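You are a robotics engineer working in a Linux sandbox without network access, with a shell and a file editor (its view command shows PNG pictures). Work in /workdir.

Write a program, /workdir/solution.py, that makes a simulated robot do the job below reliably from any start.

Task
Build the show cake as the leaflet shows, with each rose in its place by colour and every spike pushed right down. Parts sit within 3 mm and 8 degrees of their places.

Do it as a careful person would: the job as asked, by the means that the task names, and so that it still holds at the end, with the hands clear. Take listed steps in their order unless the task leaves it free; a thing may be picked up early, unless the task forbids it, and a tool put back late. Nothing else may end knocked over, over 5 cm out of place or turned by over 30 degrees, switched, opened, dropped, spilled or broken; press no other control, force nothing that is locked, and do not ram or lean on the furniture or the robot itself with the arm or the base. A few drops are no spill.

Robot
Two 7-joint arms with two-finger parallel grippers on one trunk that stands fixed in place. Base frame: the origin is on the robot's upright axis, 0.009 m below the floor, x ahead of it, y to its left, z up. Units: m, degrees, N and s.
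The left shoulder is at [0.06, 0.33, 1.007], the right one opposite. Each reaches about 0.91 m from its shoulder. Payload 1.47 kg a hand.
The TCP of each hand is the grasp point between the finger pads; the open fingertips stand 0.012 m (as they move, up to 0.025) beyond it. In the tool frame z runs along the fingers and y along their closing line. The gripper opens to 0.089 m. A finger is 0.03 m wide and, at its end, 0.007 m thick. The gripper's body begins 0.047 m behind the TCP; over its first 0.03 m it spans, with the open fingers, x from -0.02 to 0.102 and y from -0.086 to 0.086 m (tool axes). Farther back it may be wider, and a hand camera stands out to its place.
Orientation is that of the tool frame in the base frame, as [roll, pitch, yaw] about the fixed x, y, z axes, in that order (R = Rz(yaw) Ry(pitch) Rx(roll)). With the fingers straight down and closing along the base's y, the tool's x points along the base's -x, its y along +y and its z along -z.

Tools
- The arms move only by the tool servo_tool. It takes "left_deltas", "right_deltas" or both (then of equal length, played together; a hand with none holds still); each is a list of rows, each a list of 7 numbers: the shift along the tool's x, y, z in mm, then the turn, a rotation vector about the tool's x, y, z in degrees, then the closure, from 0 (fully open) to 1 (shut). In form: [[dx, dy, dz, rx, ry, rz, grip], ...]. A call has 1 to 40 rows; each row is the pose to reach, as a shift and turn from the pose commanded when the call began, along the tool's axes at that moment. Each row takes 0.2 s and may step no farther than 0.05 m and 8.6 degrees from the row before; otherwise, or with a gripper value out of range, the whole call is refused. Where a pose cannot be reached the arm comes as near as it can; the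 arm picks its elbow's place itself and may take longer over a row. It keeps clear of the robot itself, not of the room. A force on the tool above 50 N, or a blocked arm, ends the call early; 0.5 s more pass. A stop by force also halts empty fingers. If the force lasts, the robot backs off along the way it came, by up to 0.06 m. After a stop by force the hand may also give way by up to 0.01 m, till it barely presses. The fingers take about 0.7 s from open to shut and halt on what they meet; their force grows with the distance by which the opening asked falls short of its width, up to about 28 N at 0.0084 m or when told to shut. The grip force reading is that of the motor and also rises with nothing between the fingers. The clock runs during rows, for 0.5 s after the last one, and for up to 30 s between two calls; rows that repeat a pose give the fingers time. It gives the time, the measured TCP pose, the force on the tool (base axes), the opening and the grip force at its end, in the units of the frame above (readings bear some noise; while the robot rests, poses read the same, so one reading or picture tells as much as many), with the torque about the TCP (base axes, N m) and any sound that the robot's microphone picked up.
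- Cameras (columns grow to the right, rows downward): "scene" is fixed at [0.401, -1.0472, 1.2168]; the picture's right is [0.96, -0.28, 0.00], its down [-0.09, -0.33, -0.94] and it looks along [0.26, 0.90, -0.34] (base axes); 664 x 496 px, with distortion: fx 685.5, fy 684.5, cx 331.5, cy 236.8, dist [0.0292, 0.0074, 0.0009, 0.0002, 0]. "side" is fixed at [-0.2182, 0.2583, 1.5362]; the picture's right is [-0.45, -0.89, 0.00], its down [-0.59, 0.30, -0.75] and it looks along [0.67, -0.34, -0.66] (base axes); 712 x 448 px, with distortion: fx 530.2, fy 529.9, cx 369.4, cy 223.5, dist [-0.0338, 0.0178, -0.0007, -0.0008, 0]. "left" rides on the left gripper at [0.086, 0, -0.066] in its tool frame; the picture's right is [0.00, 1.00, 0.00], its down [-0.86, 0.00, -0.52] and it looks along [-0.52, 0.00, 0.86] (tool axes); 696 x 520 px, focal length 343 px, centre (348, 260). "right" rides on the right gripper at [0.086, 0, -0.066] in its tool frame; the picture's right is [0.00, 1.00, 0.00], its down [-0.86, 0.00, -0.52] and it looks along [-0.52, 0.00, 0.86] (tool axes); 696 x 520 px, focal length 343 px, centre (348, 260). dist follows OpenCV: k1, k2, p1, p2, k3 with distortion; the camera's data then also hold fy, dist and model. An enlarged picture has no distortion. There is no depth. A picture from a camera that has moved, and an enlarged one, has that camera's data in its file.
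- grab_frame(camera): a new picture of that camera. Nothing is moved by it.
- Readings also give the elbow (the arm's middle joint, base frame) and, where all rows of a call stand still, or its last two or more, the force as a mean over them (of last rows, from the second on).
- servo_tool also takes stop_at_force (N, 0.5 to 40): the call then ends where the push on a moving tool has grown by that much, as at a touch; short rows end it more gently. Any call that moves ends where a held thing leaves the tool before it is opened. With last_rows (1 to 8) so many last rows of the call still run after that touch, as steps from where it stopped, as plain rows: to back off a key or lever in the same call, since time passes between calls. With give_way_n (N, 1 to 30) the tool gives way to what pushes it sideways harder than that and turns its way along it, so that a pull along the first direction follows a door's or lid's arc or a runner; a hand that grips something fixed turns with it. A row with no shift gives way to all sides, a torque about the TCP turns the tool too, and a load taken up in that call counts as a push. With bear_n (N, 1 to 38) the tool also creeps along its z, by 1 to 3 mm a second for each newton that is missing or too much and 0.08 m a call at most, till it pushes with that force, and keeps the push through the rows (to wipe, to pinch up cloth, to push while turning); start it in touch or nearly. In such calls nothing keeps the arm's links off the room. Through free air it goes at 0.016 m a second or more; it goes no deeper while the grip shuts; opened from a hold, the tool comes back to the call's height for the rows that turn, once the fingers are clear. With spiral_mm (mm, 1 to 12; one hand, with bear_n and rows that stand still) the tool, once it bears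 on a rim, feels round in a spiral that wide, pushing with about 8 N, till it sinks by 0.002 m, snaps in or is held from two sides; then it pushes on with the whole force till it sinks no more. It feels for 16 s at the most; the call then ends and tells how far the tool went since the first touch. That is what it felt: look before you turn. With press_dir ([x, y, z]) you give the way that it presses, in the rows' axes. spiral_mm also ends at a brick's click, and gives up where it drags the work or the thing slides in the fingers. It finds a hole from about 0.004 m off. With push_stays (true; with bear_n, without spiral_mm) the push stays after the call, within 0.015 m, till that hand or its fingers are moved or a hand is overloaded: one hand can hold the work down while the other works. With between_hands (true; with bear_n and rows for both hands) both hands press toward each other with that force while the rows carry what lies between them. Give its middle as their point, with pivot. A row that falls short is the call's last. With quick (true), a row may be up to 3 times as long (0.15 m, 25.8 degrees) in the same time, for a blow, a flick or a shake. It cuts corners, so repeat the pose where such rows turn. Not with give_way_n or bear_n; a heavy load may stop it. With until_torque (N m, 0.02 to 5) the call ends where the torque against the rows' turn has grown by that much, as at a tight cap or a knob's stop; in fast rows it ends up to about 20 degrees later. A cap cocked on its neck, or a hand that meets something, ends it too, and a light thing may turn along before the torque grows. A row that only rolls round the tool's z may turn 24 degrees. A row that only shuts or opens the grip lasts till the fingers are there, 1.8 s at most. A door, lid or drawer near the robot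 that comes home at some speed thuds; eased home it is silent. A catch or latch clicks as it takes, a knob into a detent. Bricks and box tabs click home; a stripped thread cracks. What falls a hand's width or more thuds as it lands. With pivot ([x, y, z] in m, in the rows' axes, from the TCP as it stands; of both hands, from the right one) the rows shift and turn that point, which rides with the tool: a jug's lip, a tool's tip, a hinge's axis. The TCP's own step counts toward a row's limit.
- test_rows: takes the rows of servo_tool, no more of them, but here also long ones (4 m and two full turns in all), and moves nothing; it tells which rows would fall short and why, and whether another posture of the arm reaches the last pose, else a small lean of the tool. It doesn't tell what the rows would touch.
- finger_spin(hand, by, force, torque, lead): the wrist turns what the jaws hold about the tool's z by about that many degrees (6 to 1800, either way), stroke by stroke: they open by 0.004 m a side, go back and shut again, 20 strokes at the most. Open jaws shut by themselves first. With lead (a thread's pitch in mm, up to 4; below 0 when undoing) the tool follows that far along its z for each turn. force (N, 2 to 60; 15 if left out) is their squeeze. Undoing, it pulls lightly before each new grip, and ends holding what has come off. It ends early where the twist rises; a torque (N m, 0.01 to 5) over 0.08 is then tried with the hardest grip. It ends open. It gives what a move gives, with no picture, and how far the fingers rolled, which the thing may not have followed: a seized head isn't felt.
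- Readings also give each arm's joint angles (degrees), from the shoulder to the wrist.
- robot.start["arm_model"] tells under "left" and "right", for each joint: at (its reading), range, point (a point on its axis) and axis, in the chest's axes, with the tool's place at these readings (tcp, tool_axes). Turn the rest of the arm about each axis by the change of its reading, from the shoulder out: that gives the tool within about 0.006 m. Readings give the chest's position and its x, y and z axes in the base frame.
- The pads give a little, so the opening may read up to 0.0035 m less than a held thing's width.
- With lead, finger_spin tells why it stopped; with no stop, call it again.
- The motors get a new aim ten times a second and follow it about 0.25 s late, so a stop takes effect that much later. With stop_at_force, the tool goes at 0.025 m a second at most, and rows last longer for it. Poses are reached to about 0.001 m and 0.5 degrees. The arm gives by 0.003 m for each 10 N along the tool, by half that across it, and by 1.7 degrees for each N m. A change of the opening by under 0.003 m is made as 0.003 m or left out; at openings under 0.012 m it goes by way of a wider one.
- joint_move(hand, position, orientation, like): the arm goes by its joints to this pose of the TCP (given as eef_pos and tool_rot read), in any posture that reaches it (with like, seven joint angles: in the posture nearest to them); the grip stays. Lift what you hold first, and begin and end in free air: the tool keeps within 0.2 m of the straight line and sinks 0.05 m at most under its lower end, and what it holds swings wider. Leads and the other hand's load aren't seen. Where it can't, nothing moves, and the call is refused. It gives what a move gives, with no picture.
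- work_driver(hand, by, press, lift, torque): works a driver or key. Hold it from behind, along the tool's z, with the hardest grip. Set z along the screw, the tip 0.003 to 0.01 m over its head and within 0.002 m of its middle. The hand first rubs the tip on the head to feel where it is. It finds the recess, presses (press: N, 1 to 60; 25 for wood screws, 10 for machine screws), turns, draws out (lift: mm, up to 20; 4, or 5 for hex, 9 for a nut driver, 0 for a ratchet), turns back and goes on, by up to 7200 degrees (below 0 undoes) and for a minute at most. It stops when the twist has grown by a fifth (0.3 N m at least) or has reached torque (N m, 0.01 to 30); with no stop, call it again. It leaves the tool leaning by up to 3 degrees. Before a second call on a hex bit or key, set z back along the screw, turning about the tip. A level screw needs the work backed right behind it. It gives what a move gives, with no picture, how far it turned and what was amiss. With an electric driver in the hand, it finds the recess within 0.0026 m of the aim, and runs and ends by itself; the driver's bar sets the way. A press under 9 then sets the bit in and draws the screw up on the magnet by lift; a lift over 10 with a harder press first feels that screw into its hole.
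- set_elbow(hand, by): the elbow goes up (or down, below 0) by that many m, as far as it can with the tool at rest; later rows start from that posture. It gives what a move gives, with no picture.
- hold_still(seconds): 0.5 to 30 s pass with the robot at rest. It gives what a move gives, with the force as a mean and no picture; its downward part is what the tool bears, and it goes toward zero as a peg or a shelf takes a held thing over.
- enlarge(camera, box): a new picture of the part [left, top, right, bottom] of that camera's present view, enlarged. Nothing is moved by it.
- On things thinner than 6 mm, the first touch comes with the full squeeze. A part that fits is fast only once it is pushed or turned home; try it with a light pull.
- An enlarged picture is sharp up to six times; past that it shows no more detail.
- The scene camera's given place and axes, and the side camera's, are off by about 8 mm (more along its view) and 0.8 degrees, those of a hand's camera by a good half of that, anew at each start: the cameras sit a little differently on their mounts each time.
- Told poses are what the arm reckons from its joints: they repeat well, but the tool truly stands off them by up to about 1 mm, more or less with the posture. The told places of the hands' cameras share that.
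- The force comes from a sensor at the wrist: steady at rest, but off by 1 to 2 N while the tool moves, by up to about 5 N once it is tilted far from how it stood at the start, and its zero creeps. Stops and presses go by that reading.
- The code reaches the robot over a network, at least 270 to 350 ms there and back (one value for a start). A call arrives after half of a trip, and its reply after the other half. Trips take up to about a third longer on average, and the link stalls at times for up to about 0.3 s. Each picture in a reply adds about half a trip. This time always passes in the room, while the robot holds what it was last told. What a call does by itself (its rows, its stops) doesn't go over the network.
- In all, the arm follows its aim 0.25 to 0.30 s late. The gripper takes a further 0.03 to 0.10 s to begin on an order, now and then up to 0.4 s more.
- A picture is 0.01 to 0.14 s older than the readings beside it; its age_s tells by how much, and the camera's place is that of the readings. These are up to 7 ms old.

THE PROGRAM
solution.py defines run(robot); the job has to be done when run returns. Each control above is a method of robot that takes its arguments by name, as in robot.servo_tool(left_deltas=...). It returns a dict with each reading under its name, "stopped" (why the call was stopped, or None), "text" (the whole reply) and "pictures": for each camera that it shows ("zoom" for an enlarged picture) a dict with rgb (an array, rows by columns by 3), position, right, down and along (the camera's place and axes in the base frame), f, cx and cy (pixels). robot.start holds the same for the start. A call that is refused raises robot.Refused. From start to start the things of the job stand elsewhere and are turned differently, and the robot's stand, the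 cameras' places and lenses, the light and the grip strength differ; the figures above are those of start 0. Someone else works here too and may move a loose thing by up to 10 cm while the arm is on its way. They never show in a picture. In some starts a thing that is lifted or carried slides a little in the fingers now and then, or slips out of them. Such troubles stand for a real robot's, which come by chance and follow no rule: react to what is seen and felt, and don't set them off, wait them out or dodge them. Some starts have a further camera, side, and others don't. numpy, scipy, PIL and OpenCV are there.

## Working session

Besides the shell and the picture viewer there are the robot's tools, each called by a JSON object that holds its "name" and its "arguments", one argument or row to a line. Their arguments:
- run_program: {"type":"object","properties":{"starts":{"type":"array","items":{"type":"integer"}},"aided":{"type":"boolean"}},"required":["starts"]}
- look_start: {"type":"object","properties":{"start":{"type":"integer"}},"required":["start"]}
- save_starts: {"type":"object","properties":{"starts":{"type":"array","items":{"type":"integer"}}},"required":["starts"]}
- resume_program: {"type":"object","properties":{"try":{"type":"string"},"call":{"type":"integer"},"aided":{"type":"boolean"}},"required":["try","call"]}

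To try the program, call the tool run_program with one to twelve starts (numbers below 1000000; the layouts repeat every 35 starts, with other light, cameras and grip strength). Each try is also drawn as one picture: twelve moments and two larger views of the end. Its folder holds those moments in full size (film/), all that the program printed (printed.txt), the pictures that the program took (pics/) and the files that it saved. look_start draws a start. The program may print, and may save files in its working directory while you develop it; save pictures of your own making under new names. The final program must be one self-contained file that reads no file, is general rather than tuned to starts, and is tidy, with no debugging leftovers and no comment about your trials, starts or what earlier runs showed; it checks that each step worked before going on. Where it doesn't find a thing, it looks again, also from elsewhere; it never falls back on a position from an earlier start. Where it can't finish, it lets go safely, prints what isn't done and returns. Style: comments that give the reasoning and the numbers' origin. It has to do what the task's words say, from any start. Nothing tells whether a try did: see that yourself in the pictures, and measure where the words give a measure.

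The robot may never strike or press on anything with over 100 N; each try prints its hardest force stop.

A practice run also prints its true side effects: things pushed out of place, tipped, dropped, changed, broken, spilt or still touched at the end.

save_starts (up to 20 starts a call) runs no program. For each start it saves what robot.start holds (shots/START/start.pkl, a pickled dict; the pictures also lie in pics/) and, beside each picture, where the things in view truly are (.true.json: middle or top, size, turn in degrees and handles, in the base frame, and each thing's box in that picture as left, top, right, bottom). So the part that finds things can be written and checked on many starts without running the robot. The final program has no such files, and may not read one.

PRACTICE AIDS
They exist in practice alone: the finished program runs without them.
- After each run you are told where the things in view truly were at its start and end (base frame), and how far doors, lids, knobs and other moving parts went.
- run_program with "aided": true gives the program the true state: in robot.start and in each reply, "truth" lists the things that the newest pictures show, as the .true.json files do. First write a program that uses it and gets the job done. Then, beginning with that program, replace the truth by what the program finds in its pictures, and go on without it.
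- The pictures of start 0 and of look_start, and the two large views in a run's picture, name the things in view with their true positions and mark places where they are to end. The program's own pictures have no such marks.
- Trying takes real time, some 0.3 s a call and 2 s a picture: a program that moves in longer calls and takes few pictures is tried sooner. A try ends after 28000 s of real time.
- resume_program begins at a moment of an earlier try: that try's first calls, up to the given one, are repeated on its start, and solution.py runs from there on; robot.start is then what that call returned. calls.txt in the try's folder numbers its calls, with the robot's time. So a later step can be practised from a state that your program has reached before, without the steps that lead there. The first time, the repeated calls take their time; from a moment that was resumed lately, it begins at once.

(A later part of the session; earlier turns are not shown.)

```bash
cd /workdir && cat src/c_solid.py
```

```text
# ------------------------------------------------------------------ solids
# An obstacle is anything that, called with points, gives their distances from it.

def rod(a, b, radius):
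    def distance(p):
        t = np.clip((p - a) @ (b - a) / max((b - a) @ (b - a), 1e-12), 0, 1)
        return norm(p - a - t[..., None] * (b - a)) - radius
    return distance


def floor_at(height):
    return lambda p: p[..., 2] - height


def padded(obstacle, by):
    return lambda p: obstacle(p) - by


def clearance(obstacles, centres, radii):
    """The least gap between the obstacles and each of n sets of balls."""
    return np.min([(obstacle(centres) - radii).min(-1) for obstacle in obstacles], 0)


def placed(poses, balls):
    """Balls (x, y, z, radius) carried to each of n poses, as clearance takes them."""
    poses = np.asarray(poses).reshape(-1, 4, 4)
    return balls[:, :3] @ poses[:, :3, :3].transpose(0, 2, 1) + poses[:, None, :3, 3], balls[:, 3]


class Piece:
    """A convex lump of one colour, given in mm. The true outline strays from it by rough."""

    def __init__(self, colour, corners, rough=0.0):
        hull = ConvexHull(np.asarray(corners) * MM)
        planes = np.unique(hull.equations.round(7), axis=0)
        self.colour, self.rough, self.corners = colour, rough * MM, hull.points[hull.vertices]
        self.normals, self.offsets = planes[:, :3], planes[:, 3]
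        self.half = np.ptp(self.corners, axis=0) / 2
        self.middle = self.corners.min(0) + self.half
        self.radius = norm(self.corners - self.middle).max()

    def distance(self, points):
        return (points @ self.normals.T + self.offsets).max(-1)

    def exits(self, points, rays, margin):
        """How far on from each point its line leaves the piece; -inf where it misses it."""
        slopes = rays @ self.normals.T + 1e-12
        t = (margin - points @ self.normals.T - self.offsets) / slopes
        enter, leave = np.where(slopes < 0, t, -9).max(1), np.where(slopes > 0, t, 9).min(1)
        return np.where(enter < leave, leave, -np.inf)


class Lathe(Piece):
    """A round piece, from (radius, height) pairs."""

    def __init__(self, colour, profile, rough=0.0, at=(0, 0, 0)):
        azimuths = np.arange(0, 360, 20 if max(profile)[0] < 20 else 7.5)
        super().__init__(colour, np.concatenate([ring(r, azimuths, z) for r, z in profile]) + at, rough)

    def distance(self, points):
        p = points - self.middle
        out, up = norm(p[:, :2]) - self.half[0], np.abs(p[:, 2]) - self.half[2]
        return np.where((out > 0) & (up > 0), np.hypot(out, up), np.maximum(out, up))


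class Shape:
    """Pieces that make one rigid body."""

    def __init__(self, pieces):
        self.pieces = pieces
        self.corners = np.concatenate([piece.corners for piece in pieces])
        self.middle = (self.corners.min(0) + self.corners.max(0)) / 2
        self.radius = norm(self.corners - self.middle).max()
        self.bounds = np.array([(*piece.middle, piece.radius) for piece in pieces])


class Thing:
    """A shape at a pose, enlarged by a factor. It serves as an obstacle too."""

    def __init__(self, shape, pose, size=1.0):
        self.shape, self.pose, self.size = shape, pose, size

    def at(self, points):
        return apply(self.pose, self.size * np.asarray(points))

    def local(self, points):
        return (points - self.pose[:3, 3]) @ self.pose[:3, :3] / self.size

    def posed(self, pose):
        return Thing(self.shape, pose, self.size)

    @property
    def middle(self):
        return self.at(self.shape.middle)

    @property
    def tilt(self):
        return angle(self.pose[:3, 2], UP)

    @property
    def foot(self):
        return self.at(self.shape.corners)[:, 2].min()

    def overlaps(self, other):
        if not self.shape.rests:  # a holder has parts over it, but nothing in it
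            return self(other.middle[None])[0] < -5 * MM
        return other(self.at(self.shape.core.middle * UP)[None])[0] < 2.5 * MM

    def balls(self):
        """Its corners and its axis as small balls, for when it is carried."""
        corners = self.shape.corners
        points = np.r_[corners[::3], np.linspace(0, corners[:, 2].max(), 9)[:, None] * UP]
        return np.c_[self.at(points), np.full(len(points), 2 * MM)]

    def __call__(self, points):
        distances = norm(points - self.middle) - self.size * self.shape.radius
        near = distances < 0.1
        if near.any():
            local = self.local(points[near])
            distances[near] = self.size * np.min([p.distance(local) for p in self.shape.pieces], 0)
        return distances

    def crossed(self, points, eye, margin=0.0):
        """For each piece on some lines of sight: which, and how far from their points they leave it."""
        local, eye, bounds = self.local(points), self.local(eye), self.shape.bounds
        rays, to_middles = unit(eye - local), bounds[:, :3] - eye
        near = norm(to_middles) ** 2 - (rays @ to_middles.T) ** 2 < (bounds[:, 3] + margin) ** 2
        for i in np.flatnonzero(near.any(0)):
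            lines, piece = np.flatnonzero(near[:, i]), self.shape.pieces[i]
            yield piece, lines, piece.exits(local[lines], rays[lines], margin)


# ----------------------------------------------------------------- gripper

FULL_OPENING = 0.089


def fingertip(opening):
    """How far the tips stand beyond the TCP: they swing on links of 55 mm."""
    return np.sqrt(0.055 ** 2 - (0.0355 - (FULL_OPENING - opening) / 2) ** 2) - 0.030


def finger_balls(opening):
    """Both fingers as balls: a plate 7 mm thick, backed by a rib up to 13 mm, then the links."""
    tip, y = fingertip(opening) / MM, opening / 2 / MM
    balls = [(x, y + 3.5, tip - 3.5, 3.5) for x in np.linspace(-11.5, 11.5, 6)]
    balls += [(x, y + 3.5, tip - z, 3.5) for x in (-11.5, 11.5) for z in range(8, 39, 5)]
    balls += [(x, y + 6.5, tip - z, 6.5) for x in (-3.5, 3.5) for z in (13, 19, 26, 33, 40)]
    balls += [(x, y + 9, tip - 48, 10) for x in (-5, 5)]
    balls += [(0, y + 9 + k * (30 - y) / 3, tip - 48 - 11 * k, 15) for k in (1, 2)]
    balls += [(0, y + 28, tip - 66, 12), (0, 0.6 * y + 44, tip - 82, 16), (0, 0.3 * y + 44, tip - 100, 16)]
    balls = np.array(balls) * MM
    return np.r_[balls, balls * [1, -1, 1, 1]]


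# Housing, plug, camera with its stalk and flange, as the cameras show them (mm, tool axes).
BODY_BALLS = MM * np.array(
    [(x, y, -61, 15) for x in (-12, 12) for y in (-38, -19, 0, 19, 38)]
    + [(0, y, -82, 33) for y in (-26, 0, 26)] + [(0, y, -112, 40) for y in (-18, 18)]
    + [(-46, 0, z, 22) for z in (-95, -120)] + [(90, 0, -73, 26)]
    + [(x, 0, z, 13) for x, z in ((74, -87), (61, -97), (48, -107))]
    + [(0, 0, -z, 55) for z in (150, 185, 220, 255)])


def hand_balls(*openings):
    return np.concatenate([*map(finger_balls, openings), BODY_BALLS])


@functools.lru_cache(None)
def hand_shape(opening_mm):
    """The hand as blocks, to tell what it hides."""
    tip, y = fingertip(opening_mm * MM) / MM, opening_mm / 2
    blocks = [grid((-half, half), (side * y, side * (y + thick)), (tip - top, tip - end))
              for side in (-1, 1) for half, thick, end, top in
              ((15, 7, 0, 40), (9, 13, 8, 40), (13, 20, 38, 60), (15, 45, 55, 85))]
    blocks += [grid((-25, 25), (-52, 52), (-70, -47)), grid((-40, 40), (-56, 56), (-260, -70))]
    return Shape([Piece(None, corners) for corners in blocks])


# ------------------------------------------------------------------- parts
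# All sizes were measured in the hand cameras' pictures. One factor, found anew at
# each start, enlarges them all. A part's origin is the tip of its spike or its foot.

class Kind(Shape):
    """A sort of thing on the table."""

    def __init__(self, name, pieces, core, blur, spot, period=0, rests=(), spike=0, grips=()):
        super().__init__(pieces)
        self.name = name
        self.core = pieces[core]  # the piece that is looked for first,
        self.blur = blur * MM  # in pictures blurred by this much,
        self.spot = spot * MM  # as a spot narrower than this
        self.period = period  # the turn after which it looks the same; 0 if it is round
        self.rests = rests  # the tilts at which it comes to rest; none if it only stands
        self.spike = spike * MM  # how deep it goes into its place
        self.grips = grips  # how to hold it: height and width (mm), and the turn of the jaws


def gold_rims(places, radius):
    return [Lathe('rim', [(radius, -0.1), (radius, 0.1)], at=place / MM) for place in places]


def rose(colour):
    bloom = [(10.5, 21.5), (13, 27), (14.3, 33), (12, 38), (6, 40.5)]
    return Kind(f'{colour} rose', [
        Lathe('green', [(1, 0), (2.5, 3), (2.5, 20)]), Lathe('green', [(8, 19.8), (11, 21.5)], 1.5),
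        Lathe('gold' if colour == 'yellow' else 'rosy', bloom, 1.5)],
        core=2, blur=4, spot=42, rests=(0, 61.5, 90, 138, 180), spike=20, grips=[(30, 29.5, 0)])


def heart_half(side):
    edge = [(0, 38), (2, 38), (19.3, 55), (22.7, 60), (24, 66), (23, 71), (19.5, 75), (16, 77.3),
            (11, 78), (5, 75.5), (0, 69)]
    return Piece('gold', [(side * x, y, z) for x, z in edge for y in (-2, 2)])


LARGE_TOP, SMALL_TOP, POST_TOP, PILLAR_CAP = 87 * MM, 67 * MM, 92 * MM, 87 * MM
ROSE_HOLES = ring(102 * MM, [-150, -120, -90, -60, -30], LARGE_TOP)
PILLAR_HOLES = ring(66 * MM, [45, 135, -135, -45], LARGE_TOP)
CANDLE_HOLES = ring(35 * MM, [0, 90, 180, -90], SMALL_TOP)
RACK_HOLES = grid(range(-100, 101, 50), [0], [32]) * MM
LARGE_RIMS = gold_rims(ROSE_HOLES, 4.1) + gold_rims(PILLAR_HOLES, 6.6)

PINK_ROSE, RED_ROSE, YELLOW_ROSE = rose('pink'), rose('red'), rose('yellow')
PILLAR = Kind('pillar', [Lathe('white', profile) for profile in (
    [(2, 0), (5, 6), (5, 26)], [(11, 26), (11, 29), (8, 33)], [(8, 33), (7.3, 79)],
    [(7.3, 79), (10, 83), (10, 87)], [(4, 87), (4, 91), (1.3, 96)])],
    core=2, blur=4, spot=32, rests=(0, 90), spike=26, grips=[(85, 21.5, 0)])
CANDLE = Kind('candle', [
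    Lathe('white', [(1.2, 0), (2.5, 3), (2.5, 15.5)]), Lathe('white', [(6, 15.5), (7, 24)]),
    Lathe('orange', [(4, 24), (4, 72.5), (1.5, 76)], 0.5), Lathe(None, [(0.6, 76), (0.6, 80)])],
    core=2, blur=3, spot=16, rests=(0, 93), spike=15.5, grips=[(62, 8.2, 0), (44, 8.2, 0)])
HEART = Kind('heart', [
    heart_half(-1), heart_half(1), Lathe('gold', [(1, 0), (2.5, 3), (2.5, 22)]),
    Lathe('gold', [(7, 22), (7, 31), (2, 38)])],
    core=0, blur=3, spot=55, period=180, rests=(0, 96), spike=22, grips=[(64, 4, 0), (26, 14, 90)])
SMALL_TIER = Kind('small tier', [
    Lathe('gold', [(9, 67), (9, 92)]), Lathe('white', [(76.5, 0), (76.5, 5)], 1.5),
    Lathe('icing', [(49, 5), (49, 64), (46, 66.8)], 1.5)] + gold_rims(CANDLE_HOLES, 4.1),
    core=2, blur=4, spot=120, period=90, rests=(0,), spike=9, grips=[(85, 18.2, 0)])
LARGE_TIER = Kind('large tier', [
    Lathe('icing', [(125, 8), (125, 83), (121, 86.8)], 2), Lathe('gold', [(142, 0), (142, 8)], 2),
    Lathe(None, [(131, 8), (131, 14)])] + LARGE_RIMS, core=0, blur=12, spot=330, period=360)
BLOCK = Kind('block', [Piece('dark', grid((-105, 105), (-85, 85), (0, 32)), 2)],
             core=0, blur=10, spot=220, period=180)
RACK = Kind('rack', [Piece('dark', grid((-126, 126), (-28.5, 28.5), (0, 32)), 2)],
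            core=0, blur=8, spot=90, period=180)
```

```bash
cd /workdir && cat src/d_view.py
```

```text
# ---------------------------------------------------------------- pictures

class View:
    """A picture of a hand camera. It follows later corrections of that camera."""

    def __init__(self, picture, arm, lens):
        self.arm, self.lens = arm, lens
        self.rgb, self.f = np.asarray(picture['rgb']), float(picture['f'])
        self.extent = np.array(self.rgb.shape[1::-1])
        self.centre = np.array([picture['cx'], picture['cy']]) - 0.5  # to array indices
        self.told = camera_pose(picture)
        self.shift = np.zeros(3)
        self.hands = [arm.hand(), arm.other.hand()]

    @property
    def pose(self):
        return shifted(self.told @ self.arm.mount_error, self.shift)

    @property
    def eye(self):
        return self.pose[:3, 3]

    def project(self, points):
        pose = self.pose
        p = (np.asarray(points) - pose[:3, 3]) @ pose[:3, :3]
        return self.f * p[..., :2] / np.maximum(p[..., 2:], MM) + self.centre

    def rays(self, pixels):
        xy = (np.asarray(pixels, float) - self.centre) / self.f
        return unit(xy @ self.pose[:3, :2].T + self.pose[:3, 2])

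    def at_height(self, pixels, z):
        rays = self.rays(pixels)
        return self.eye + rays * (z - self.eye[2]) / np.minimum(rays[..., 2:], -1e-3)

    def pixels_per_metre(self, point):
        pose = self.pose
        return self.f / max((point - pose[:3, 3]) @ pose[:3, 2], 0.03)

    def shows(self, points, border=3):
        uv = self.project(points)
        return np.all((uv > border) & (uv < self.extent - 1 - border), -1)

    def mask(self, things):
        """Which pixels the things cover."""
        mask = np.zeros(self.rgb.shape[:2], np.uint8)
        for thing in things:
            for piece in thing.shape.pieces:
                corners = thing.at(piece.corners)
                corners = corners[(corners - self.eye) @ self.pose[:3, 2] > 5 * MM]
                if len(corners):
                    cv2.fillConvexPoly(mask, cv2.convexHull(self.project(corners).astype(np.int32)), 1)
        return cv2.dilate(mask, np.ones((7, 7), np.uint8)) > 0


def camera_pose(picture):
    axes = np.array([picture['right'], picture['down'], picture['along']]).T
    return frame(picture['position'], Rotation.from_matrix(axes).as_matrix())


def sample(image, pixels, border=cv2.BORDER_REPLICATE):
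    """An image's values between its pixels."""
    uv = np.asarray(pixels, np.float32).reshape(-1, 2)
    rows = np.resize(uv, (len(uv) // 512 + 1, 512, 2))  # OpenCV takes no very long rows
    values = cv2.remap(np.asarray(image, np.float32), rows, None, cv2.INTER_LINEAR, borderMode=border)
    return values.reshape(-1, *image.shape[2:])[:len(uv)].reshape(np.shape(pixels)[:-1] + image.shape[2:])


# How much a pixel is of each colour: the least of some measures of its shares of red,
# green and blue and of its brightness, all taken against the icing's to undo the
# camera's cast. Each measure is about 0 for the backgrounds and 2 for the colour itself.
COLOURS = {
    'rosy': lambda r, g, b, bright: [(0.315 - g) / 0.03, (r - 0.38) / 0.04, 0 * r + 2.5],
    'gold': lambda r, g, b, bright: [(0.28 - b) / 0.04, (g - 0.27) / 0.015],
    'orange': lambda r, g, b, bright: [(r - 0.47) / 0.04, (0.37 - g) / 0.03, (g - 0.22) / 0.03],
    'green': lambda r, g, b, bright: [(g - 0.35) / 0.04, (g - r + 0.09) / 0.07],
    'icing': lambda r, g, b, bright: [(b - r + 0.1) / 0.04, 0 * r + 2],
    'white': lambda r, g, b, bright: [(0.065 - np.hypot(r - 0.375, b - 0.285)) / 0.022,
                                      (bright - 0.2) / 0.12],
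    'rim': lambda r, g, b, bright: [-np.log(2 * b * bright + 0.02) / 0.3, 0 * r + 6],
    'dark': lambda r, g, b, bright: [np.log(0.22 / (g * bright)) / 0.18, (r - g - 0.03) / 0.01],
}


def shares(rgb, icing):
    """The shares of red, green and blue, and the brightness. The 2 tames dark grain."""
    even = (np.asarray(rgb, np.float32) + 2) / icing
    return *np.moveaxis(even / even.sum(-1, keepdims=True), -1, 0), even.mean(-1)


@functools.lru_cache(32)
def sharp_shade(view, colour):
    rgb = cv2.GaussianBlur(view.rgb.astype(np.float32), (0, 0), 0.7)
    measures = COLOURS[colour](*shares(rgb, view.arm.icing[view.lens]))
    return np.maximum(np.min(measures, 0), 0).astype(np.float32)


@functools.lru_cache(96)
def shade(view, colour, half_octaves):
    """The picture in one of those colours, blurred by that many half octaves over a pixel."""
    sharp, blur = sharp_shade(view, colour), 2 ** (half_octaves / 2)
    if blur < 5:
        return cv2.GaussianBlur(sharp, (0, 0), blur)
    for _ in range(3):  # three box filters are as good as a Gaussian one, and quicker
        sharp = cv2.blur(sharp, (2 * int(blur) + 1,) * 2)
    return sharp


def hidden(points, eye, things, margin=MM):
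    covered = np.zeros(len(points), bool)
    for thing in things:
        for _, lines, exits in thing.crossed(points, eye, margin):
            covered[lines] |= (exits > 2.5 * MM + 2 * margin) & (exits < norm(eye - points[lines]))
    return covered


def piece_outline(view, corners, scale):
    """Points at even steps round a convex piece, their outward normals, and the step in mm."""
    uv = view.project(corners)
    loop = cv2.convexHull(uv.astype(np.float32), returnPoints=False)[:, 0]
    loop = np.r_[loop, loop[0]]
    sides = np.diff(uv[loop], axis=0)
    way = np.r_[0, np.cumsum(norm(sides) + 1e-9)] / scale / MM
    count = int(np.clip(way[-1] / 2, 16, 40))
    stops = np.interp((np.arange(count) + 0.5) * way[-1] / count, way, np.arange(len(way)))
    i, t = stops.astype(int), stops[:, None] % 1
    return (corners[loop[i]] * (1 - t) + corners[loop[i + 1]] * t, unit(sides[i, ::-1] * [1, -1]),
            np.full(count, min(way[-1] / count, 4)))


class Outline:
    """Those stretches of some things' outlines that a picture should show."""

    def __init__(self, view, things, others, roughest=1.0):
        self.view, self.scale = view, view.pixels_per_metre(things[0].middle)
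        pieces = [(thing, piece) for thing in things for piece in thing.shape.pieces
                  if piece.colour and piece.rough <= roughest]
        loops = [piece_outline(view, thing.at(piece.corners), self.scale) for thing, piece in pieces]
        points, normals, lengths = map(np.concatenate, zip(*loops))
        counts = [len(loop[0]) for loop in loops]
        colours = np.repeat([piece.colour for _, piece in pieces], counts)
        roughs = np.repeat([piece.rough for _, piece in pieces], counts)
        beside = points + 0.8 * MM * normals @ view.pose[:3, :2].T
        seen = view.shows(points) & ~hidden(points, view.eye, [*others, *view.hands])
        for thing in things:
            for piece, lines, exits in thing.crossed(beside, view.eye):
                # No edge shows against a piece of the same colour, nor behind any piece.
                seen[lines] &= exits < np.where(colours[lines] == str(piece.colour), -9, 2.5 * MM)
        self.points, self.length = points[seen], lengths[seen].sum()
        self.groups = []
        for colour, rough in sorted(set(zip(colours[seen], roughs[seen]))):
            own = seen & (colours == colour) & (roughs == rough)
            self.groups.append((colour, rough, points[own], normals[own], lengths[own]))

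    def support(self, moves, blur):
        """For each rigid move, along how many mm of the outline the picture has the right edge."""
        total = np.zeros(len(moves))
        to_camera = np.float32(inverse(self.view.pose) @ moves)[:, :3].transpose(1, 0, 2).copy()
        for colour, rough, points, normals, lengths in self.groups:
            reach = max(max(blur, rough) * self.scale, 1.4)
            image = shade(self.view, colour, round(2 * np.log2(0.7 * reach)))
            x, y, z = to_camera @ np.float32(np.r_[points.T, np.ones((1, len(points)))])
            u, v = x / z * self.view.f, y / z * self.view.f
            inside, outside = (cv2.remap(image, u + du, v + dv, cv2.INTER_LINEAR, borderMode=cv2.BORDER_REPLICATE)
                               for du, dv in np.float32([(self.view.centre + k * normals).T for k in (-reach, reach)]))
            total += np.tanh(inside - outside) @ np.float32(lengths)
        return total


STILL = np.eye(4)[None]


def agreement(things, views, others, blur=MM, roughest=1.0):
    """Which share of the things' visible outlines the pictures bear out, and of how many mm."""
    outlines = [Outline(view, things, others, roughest) for view in views]
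    length = sum(outline.length for outline in outlines)
    return sum(outline.support(STILL, blur)[0] for outline in outlines) / (length + 3), length


def worth(thing, views, others):
    """To choose among fits. Where the pictures leave it open, a part is taken to stand."""
    share, length = agreement([thing], views, others)
    return (share - 0.3 + 0.03 * (thing.tilt < 12)) * length


def best_move(things, views, others, about, doubt, blur, roughest=1.0):
    """The rigid move that lays the things' outlines on the pictures' edges.

    doubt tells how far they may be off: three shifts and three turns (degrees) in the
    frame about. Random tries gather round their best, in ever sharper pictures.
    """
    doubt, back = np.r_[doubt[:3], np.radians(doubt[3:])] + 1e-9, inverse(about)
    finest = max(1.4 / max(view.pixels_per_metre(about[:3, 3]) for view in views), 0.3 * MM)
    dice, x = np.random.default_rng(0), np.zeros(6)
    for blur in np.geomspace(max(blur, finest), finest, 2 + int(np.log2(max(blur / finest, 1)))):
        move = about @ twist(x) @ back
        moved = [thing.posed(move @ thing.pose) for thing in things]
        outlines = [Outline(view, moved, others, roughest) for view in views]
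        points = apply(back, np.concatenate([outline.points for outline in outlines]))
        if len(points) < 5:
            break
        squares = np.mean(points ** 2, 0)
        spread = np.diag(np.minimum(1.3 * blur / np.r_[1, 1, 1, np.sqrt(squares.sum() - squares)], doubt))
        for _ in range(5):
            tries = x + dice.normal(size=(160, len(spread))) @ spread
            moves = about @ twist(tries) @ back @ inverse(move)
            scores = sum(o.support(moves, blur) for o in outlines) - 0.5 * norm(tries / doubt) ** 2
            best = tries[np.argsort(-scores)[:20]]
            x, spread = best.mean(0), (best - x) / np.sqrt(len(best))
    return about @ twist(x) @ back


def refined(thing, views, others, blur, shift=10 * MM, lean=8):
    """The thing at the nearby pose that fits the pictures best."""
    kind, loose = thing.shape, bool(thing.shape.rests)
    doubt = [shift, shift, shift * loose, lean * loose, lean * loose, 15 * bool(kind.period)]
    about = thing.pose @ frame(thing.size * kind.core.middle * UP)
    return thing.posed(best_move([thing], views, others, about, doubt, blur) @ thing.pose)


def spots(kind, views, known, low, high):
    """Places in a box where several pictures show a spot of the kind's colour, likeliest first."""
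    pitch = 1.3 * kind.blur
    cells = grid(*[np.arange(a, b + 1e-6, k * pitch) for a, b, k in zip(low, high, (1, 1, 2))])
    votes = np.zeros((len(cells), 2))
    for view in views:
        scale = view.f / max(view.eye[2] - low[2], 0.1)
        image = shade(view, kind.core.colour, round(2 * np.log2(0.4 * kind.blur * scale)))
        image = cv2.morphologyEx(image, cv2.MORPH_TOPHAT, np.ones((int(1.2 * kind.spot * scale) | 1,) * 2))
        image = cv2.GaussianBlur(np.tanh(image), (0, 0), kind.spot * scale / 7)
        free = ~view.mask([*known, *view.hands])
        votes += sample(np.dstack([image * free, free]), view.project(cells), cv2.BORDER_CONSTANT)
    votes = votes[:, 0] / (votes[:, 1] + 1)  # a single picture can give a half at the most
    cells, votes = cells[votes > 0.3], votes[votes > 0.3]
    while len(cells):
        best = cells[np.argmax(votes)]
        yield best
        apart = norm((cells - best) * [1, 1, 0.4]) > max(0.6 * kind.spot, 0.02)
        cells, votes = cells[apart], votes[apart]


def searched(kind, size, place, views, others, table, tilts):
    """The thing of that kind that fits best with its core near place, tilted by one of tilts."""
    core, step = kind.core, max(np.degrees(2 * kind.blur / kind.radius), 12)
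    reach = core.half * [1, 1, bool(kind.rests)] + kind.blur
    shifts = grid(*[np.arange(-(r // kind.blur), r // kind.blur + 1) for r in reach - 1e-6]) * kind.blur
    others = [thing for thing in others if thing(place[None])[0] < 0.15]
    bests = []
    for tilt in tilts:
        trials = []
        count = int(360 * np.sin(np.radians(tilt)) / step) + 1
        lies_flat = tilt in kind.rests[1:] or not kind.period
        spins = [0] if lies_flat else np.arange(0, kind.period, 45 if tilt else step)
        for azimuth, spin in itertools.product(np.arange(count) * 360 / count, spins):
            pose = frame(place) @ turn('z', azimuth) @ turn('x', tilt) @ turn('z', spin)
            thing = Thing(kind, pose @ frame(-size * core.middle * UP), size)
            if not kind.rests:
                thing.pose[2, 3] = table
            moves = frame(size * shifts @ pose[:3, :3].T)
            moves[:, 2, 3] = np.maximum(moves[:, 2, 3], table - thing.foot)
            outlines = [Outline(view, [thing], others) for view in views]
            scores = sum(o.support(moves, kind.blur) - 0.3 * o.length for o in outlines)
            trials.append((scores.max(), thing.posed(moves[np.argmax(scores)] @ thing.pose)))
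        bests.append(max(trials, key=lambda trial: trial[0]))
    bests.sort(key=lambda trial: -trial[0])
    return max((refined(thing, views, others, kind.blur) for _, thing in bests[:3]),
               key=lambda thing: worth(thing, views, others))
```

```bash
cd /workdir && cat src/e_arm.py
```

```text
# --------------------------------------------------------------------- arm

class Arm:
    """One arm with its gripper and camera."""

    def __init__(self, robot, side, readings, table):
        self.robot, self.side = robot, side
        self.readings = readings  # the newest of each reading, shared by both arms
        self.table = table
        self.chain = Chain(robot.start, side)
        self.other = None
        self.held = None  # the thing in the fingers, posed in the tool frame
        self.held_width = 0.0
        self.closure = 0.0
        self.failed_poses = []  # of the tool: other ways are tried before these again
        self.mount = inverse(self.chain.tool) @ camera_pose(robot.start['pictures'][side])
        self.mount_error = np.eye(4)
        self.icing = {}  # its colour in wide and in enlarged pictures

    def read(self, name):
        return np.array(self.readings[f'{self.side}_{name}'])

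    @property
    def pose(self):
        axes = Rotation.from_euler('xyz', self.read('tool_rot'), degrees=True).as_matrix()
        return frame(self.read('eef_pos'), axes)

    @property
    def joints(self):
        return np.radians(self.read('joint angles'))

    @property
    def opening(self):
        return float(self.read('grip_width'))

    @property
    def camera(self):
        """The camera's pose in the tool frame."""
        return self.mount @ self.mount_error

    @property
    def carried(self):
        return self.held.posed(self.pose @ self.held.pose)

    def hand(self):
        return Thing(hand_shape(round(self.opening / MM)), self.pose)

    def call(self, name, **arguments):
        try:
            reply = getattr(self.robot, name)(**arguments)
        except self.robot.Refused as refusal:
            raise Setback(f'{name} was refused: {refusal}')
        self.readings.update(reply)
        trace_call(self, name, arguments, reply)
        for arm in (self, self.other):
            if arm.held and arm.opening < arm.held_width / 2:
                name, arm.held = arm.held.shape.name, None
                raise Surprise(f'the {name} has left the {arm.side} hand')
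        return reply

    # Short, straight moves.

    def rows(self, rows, **options):
        deltas = [[float(x) for x in row] + [float(self.closure)] for row in rows]
        return self.call('servo_tool', **{f'{self.side}_deltas': deltas}, **options)

    def slide_to(self, goal, step=15 * MM, **options):
        """Straight to a pose, with that much way in each row."""
        change = inverse(self.pose) @ goal
        row = np.r_[change[:3, 3] / MM, Rotation.from_matrix(change[:3, :3]).as_rotvec(degrees=True)]
        count = int(np.clip(np.ceil(max(norm(change[:3, 3]) / step, norm(row[3:]) / 5)), 1, 40))
        return self.rows([row * (i + 1) / count for i in range(count)], **options)

    def slide(self, by, step=15 * MM, **options):
        return self.slide_to(shifted(self.pose, by), step, **options)

    def set_opening(self, opening, rows=1):
        """Open or shut the fingers; more rows make that slower."""
        closures = np.linspace(self.closure, np.clip(1 - opening / FULL_OPENING, 0, 1), rows + 1)[1:]
        self.closure = closures[-1]
        deltas = [[0] * 6 + [float(c)] for c in (*closures, self.closure)]
        return self.call('servo_tool', **{f'{self.side}_deltas': deltas})

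    # Long moves, by the joints.

    def balls(self):
        """The hand and its load, in the tool frame."""
        return np.concatenate([hand_balls(self.opening)] + ([self.held.balls()] if self.held else []))

    def limb_balls(self, q):
        """Forearm and wrist at n postures."""
        points = self.chain.forward(q)[1]
        t = np.linspace(0, 1, 7)[:, None]
        return points[:, 3:4] * (1 - t) + points[:, 5:6] * t, np.full(7, 0.065)

    def column(self):
        return rod(self.chain.shoulder - 0.4 * UP, self.chain.shoulder, 0.075)

    def links(self, q):
        """This arm at a posture, for the other one to keep clear of."""
        (pose,), (points,), _ = self.chain.forward(q)
        rods = [((0, 0, -0.25), (0, 0, -0.1), 0.07), ((0, 0, -0.1), (0.09, 0, -0.073), 0.022)]
        return ([self.column(), rod(points[0], points[3], 0.08), rod(points[3], points[5], 0.08)]
                + [rod(apply(pose, a), apply(pose, b), radius) for a, b, radius in rods])

    def obstacles(self):
        other = self.other
        return [*self.table.obstacles(), self.column(), *other.links(other.joints), other.hand(),
                *([other.carried] if other.held else [])]

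    def gaps(self, q):
        """How near hand, load and forearm come to anything at n postures."""
        obstacles = self.obstacles()
        return np.minimum(clearance(obstacles, *placed(self.chain.forward(q)[0], self.balls())),
                          clearance(obstacles, *self.limb_balls(q)))

    def raised(self, q, height):
        """A posture like q with the TCP at that height, drawn in as far as the reach needs."""
        pose = self.chain.forward(q)[0][0]
        if pose[2, 3] > height - 5 * MM:
            return [q]
        inward = unit((self.chain.shoulder - pose[:3, 3]) * [1, 1, 0])
        poses = [shifted(pose, (height - pose[2, 3]) * UP + k * inward)
                 for k in (0, 0.02, 0.05, 0.09, -0.05, 0.15, 0.22)]
        found, arrived = self.chain.solve(poses, q)
        return list(found[arrived][:1])

    def parked(self, q):
        """High up and swung out to its own side, with the wrist's roll as in q."""
        outward = np.sign(self.chain.shoulder[1]) * self.chain.mirror
        return np.r_[np.radians([30 * outward, -15, 0, 105, 0, 80]), np.clip(q[6], -2.5, 2.5)]

    def route(self, goal, air):
        """Postures that lead to goal, as low as is safe: what slips then falls least."""
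        start = self.joints
        poses, end_gaps = self.chain.forward([start, goal])[0], self.gaps([start, goal])
        ends = poses[:, :3, 3]

        def safe(a, b):
            q = np.linspace(a, b, int(np.abs(b - a) @ [50, 50, 30, 40, 25, 25, 10]) + 3)
            away = norm(self.chain.forward(q)[0][:, None, :3, 3] - ends)
            # Less air will do only near an end that is itself closer to something.
            wanted = np.minimum(air, (end_gaps - 2 * MM + 0.1 * away).min(1))
            return np.all(self.gaps(q) >= wanted)

        # Pass over the height of all loose things, since any of them may have been moved.
        centres, radii = placed(poses, self.balls())
        hanging = np.max(ends[:, 2:] - centres[..., 2] + radii)
        lowest = max(ends[:, 2].min(), self.table.skyline + hanging)
        aside = [self.parked(start), self.parked(goal)]
        tucked = [np.r_[q[0], high[1:]] for q, high in zip((start, goal), aside)]
        for middle, extra in itertools.product(([], tucked, aside), (0, 0.03, 0.06, 0.1, 0.15, 0.22, 0.3)):
            path = [start, *self.raised(start, lowest + extra), *middle, *self.raised(goal, lowest + extra), goal]
            legs = [(a, b) for a, b in zip(path, path[1:]) if np.abs(a - b).max() > 1e-6]
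            if all(safe(a, b) for a, b in legs):
                return [b for _, b in legs]
        return None

    def swing_to(self, q):
        pose = self.chain.forward(q)[0][0]
        angles = Rotation.from_matrix(pose[:3, :3]).as_euler('xyz', degrees=True)
        reply = self.call('joint_move', hand=self.side, position=pose[:3, 3].tolist(),
                          orientation=angles.tolist(), like=np.degrees(q).tolist())
        if reply['stopped']:
            raise Surprise(f'the {self.side} arm was stopped: {reply["stopped"]}')

    def choose(self, poses, costs, gap=0.025):
        """The postures for those of the poses that are in reach and clear, best first."""
        order = np.argsort(costs)
        for batch in np.array_split(order, len(order) // 600 + 1):
            q, arrived = self.chain.solve(np.asarray(poses)[batch])
            totals = costs[batch] + self.chain.strain(q) + 0.1 * np.abs(q - self.joints).max(1)
            yield from (q[i] for i in np.argsort(totals) if arrived[i] and self.gaps(q[i])[0] > gap)

    def travel_to_any(self, postures):
        """Go to the first of the postures that has a clear way to it, and tell which."""
        blocked = []
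        for i, q in enumerate(postures):
            if any(np.abs(q - other).max() < 0.06 * len(blocked) for other in blocked):
                continue
            route = self.route(q, 0.02)
            if route is not None:
                for stop in route:
                    self.swing_to(stop)
                return i
            blocked.append(q)
        raise Setback(f'the {self.side} arm finds no clear way')

    def park(self):
        """Get out of the way. Where the other arm bars that, it goes first; at worst, less air will do."""
        for air, arm in itertools.product((0.02, 0.02, 0.01, 0.002), (self, self.other)):
            goal = arm.parked(arm.joints)
            route = arm.route(goal, air) if np.abs(goal - arm.joints).max() > 0.1 else []
            for stop in route or []:
                arm.swing_to(stop)
            if arm is self and route is not None:
                return
        raise Setback(f'the {self.side} arm finds no way out')

    def get_ready(self, opening):
        """Have the table to itself, and set the empty fingers where they have room to move."""
        self.other.park()
        sweep = hand_balls(*np.linspace(self.opening, opening, 6))
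        if clearance(self.obstacles(), *placed(self.pose, sweep))[0] < 8 * MM:
            self.park()
        self.set_opening(opening)

    # Looking.

    def aim(self, target, rays, costs, distances):
        """Put the camera on the cheapest of the rays from target that it can get to."""
        # The target goes 13 degrees above the picture's middle, clear of the fingers.
        rolls = turn('z', np.arange(0, 360, 45)) @ turn('x', -13) @ inverse(self.camera)
        poses = np.concatenate([along(target + ray * distance, -ray) @ rolls
                                for ray in rays for distance in distances])
        costs = np.repeat(np.add.outer(costs, 2 * np.array(distances)), len(rolls))
        self.travel_to_any(self.choose(poses, costs + (angle(poses[:, :3, 2], -UP) / 110) ** 2))

    def picture(self):
        return View(self.call('grab_frame', camera=self.side)['pictures'][self.side], self, 'wide')

    def outlook(self):
        """The camera as it stands now, to tell what a picture would show."""
        view = View(self.robot.start['pictures'][self.side], self, 'wide')
        view.told = self.pose @ self.mount
        return view

    def close_up(self, target, radius):
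        """An enlarged picture of the ball round target."""
        wide = self.outlook()
        # Past six times an enlargement shows no more detail.
        half = wide.extent * np.clip(radius * wide.pixels_per_metre(target) / wide.extent[1], 1 / 12, 0.49)
        middle = np.clip(wide.project(target), half, wide.extent - half)
        area = [int(round(x)) for x in (*(middle - half), *(middle + half))]
        return View(self.call('enlarge', camera=self.side, box=area)['pictures']['zoom'], self, 'zoom')
```

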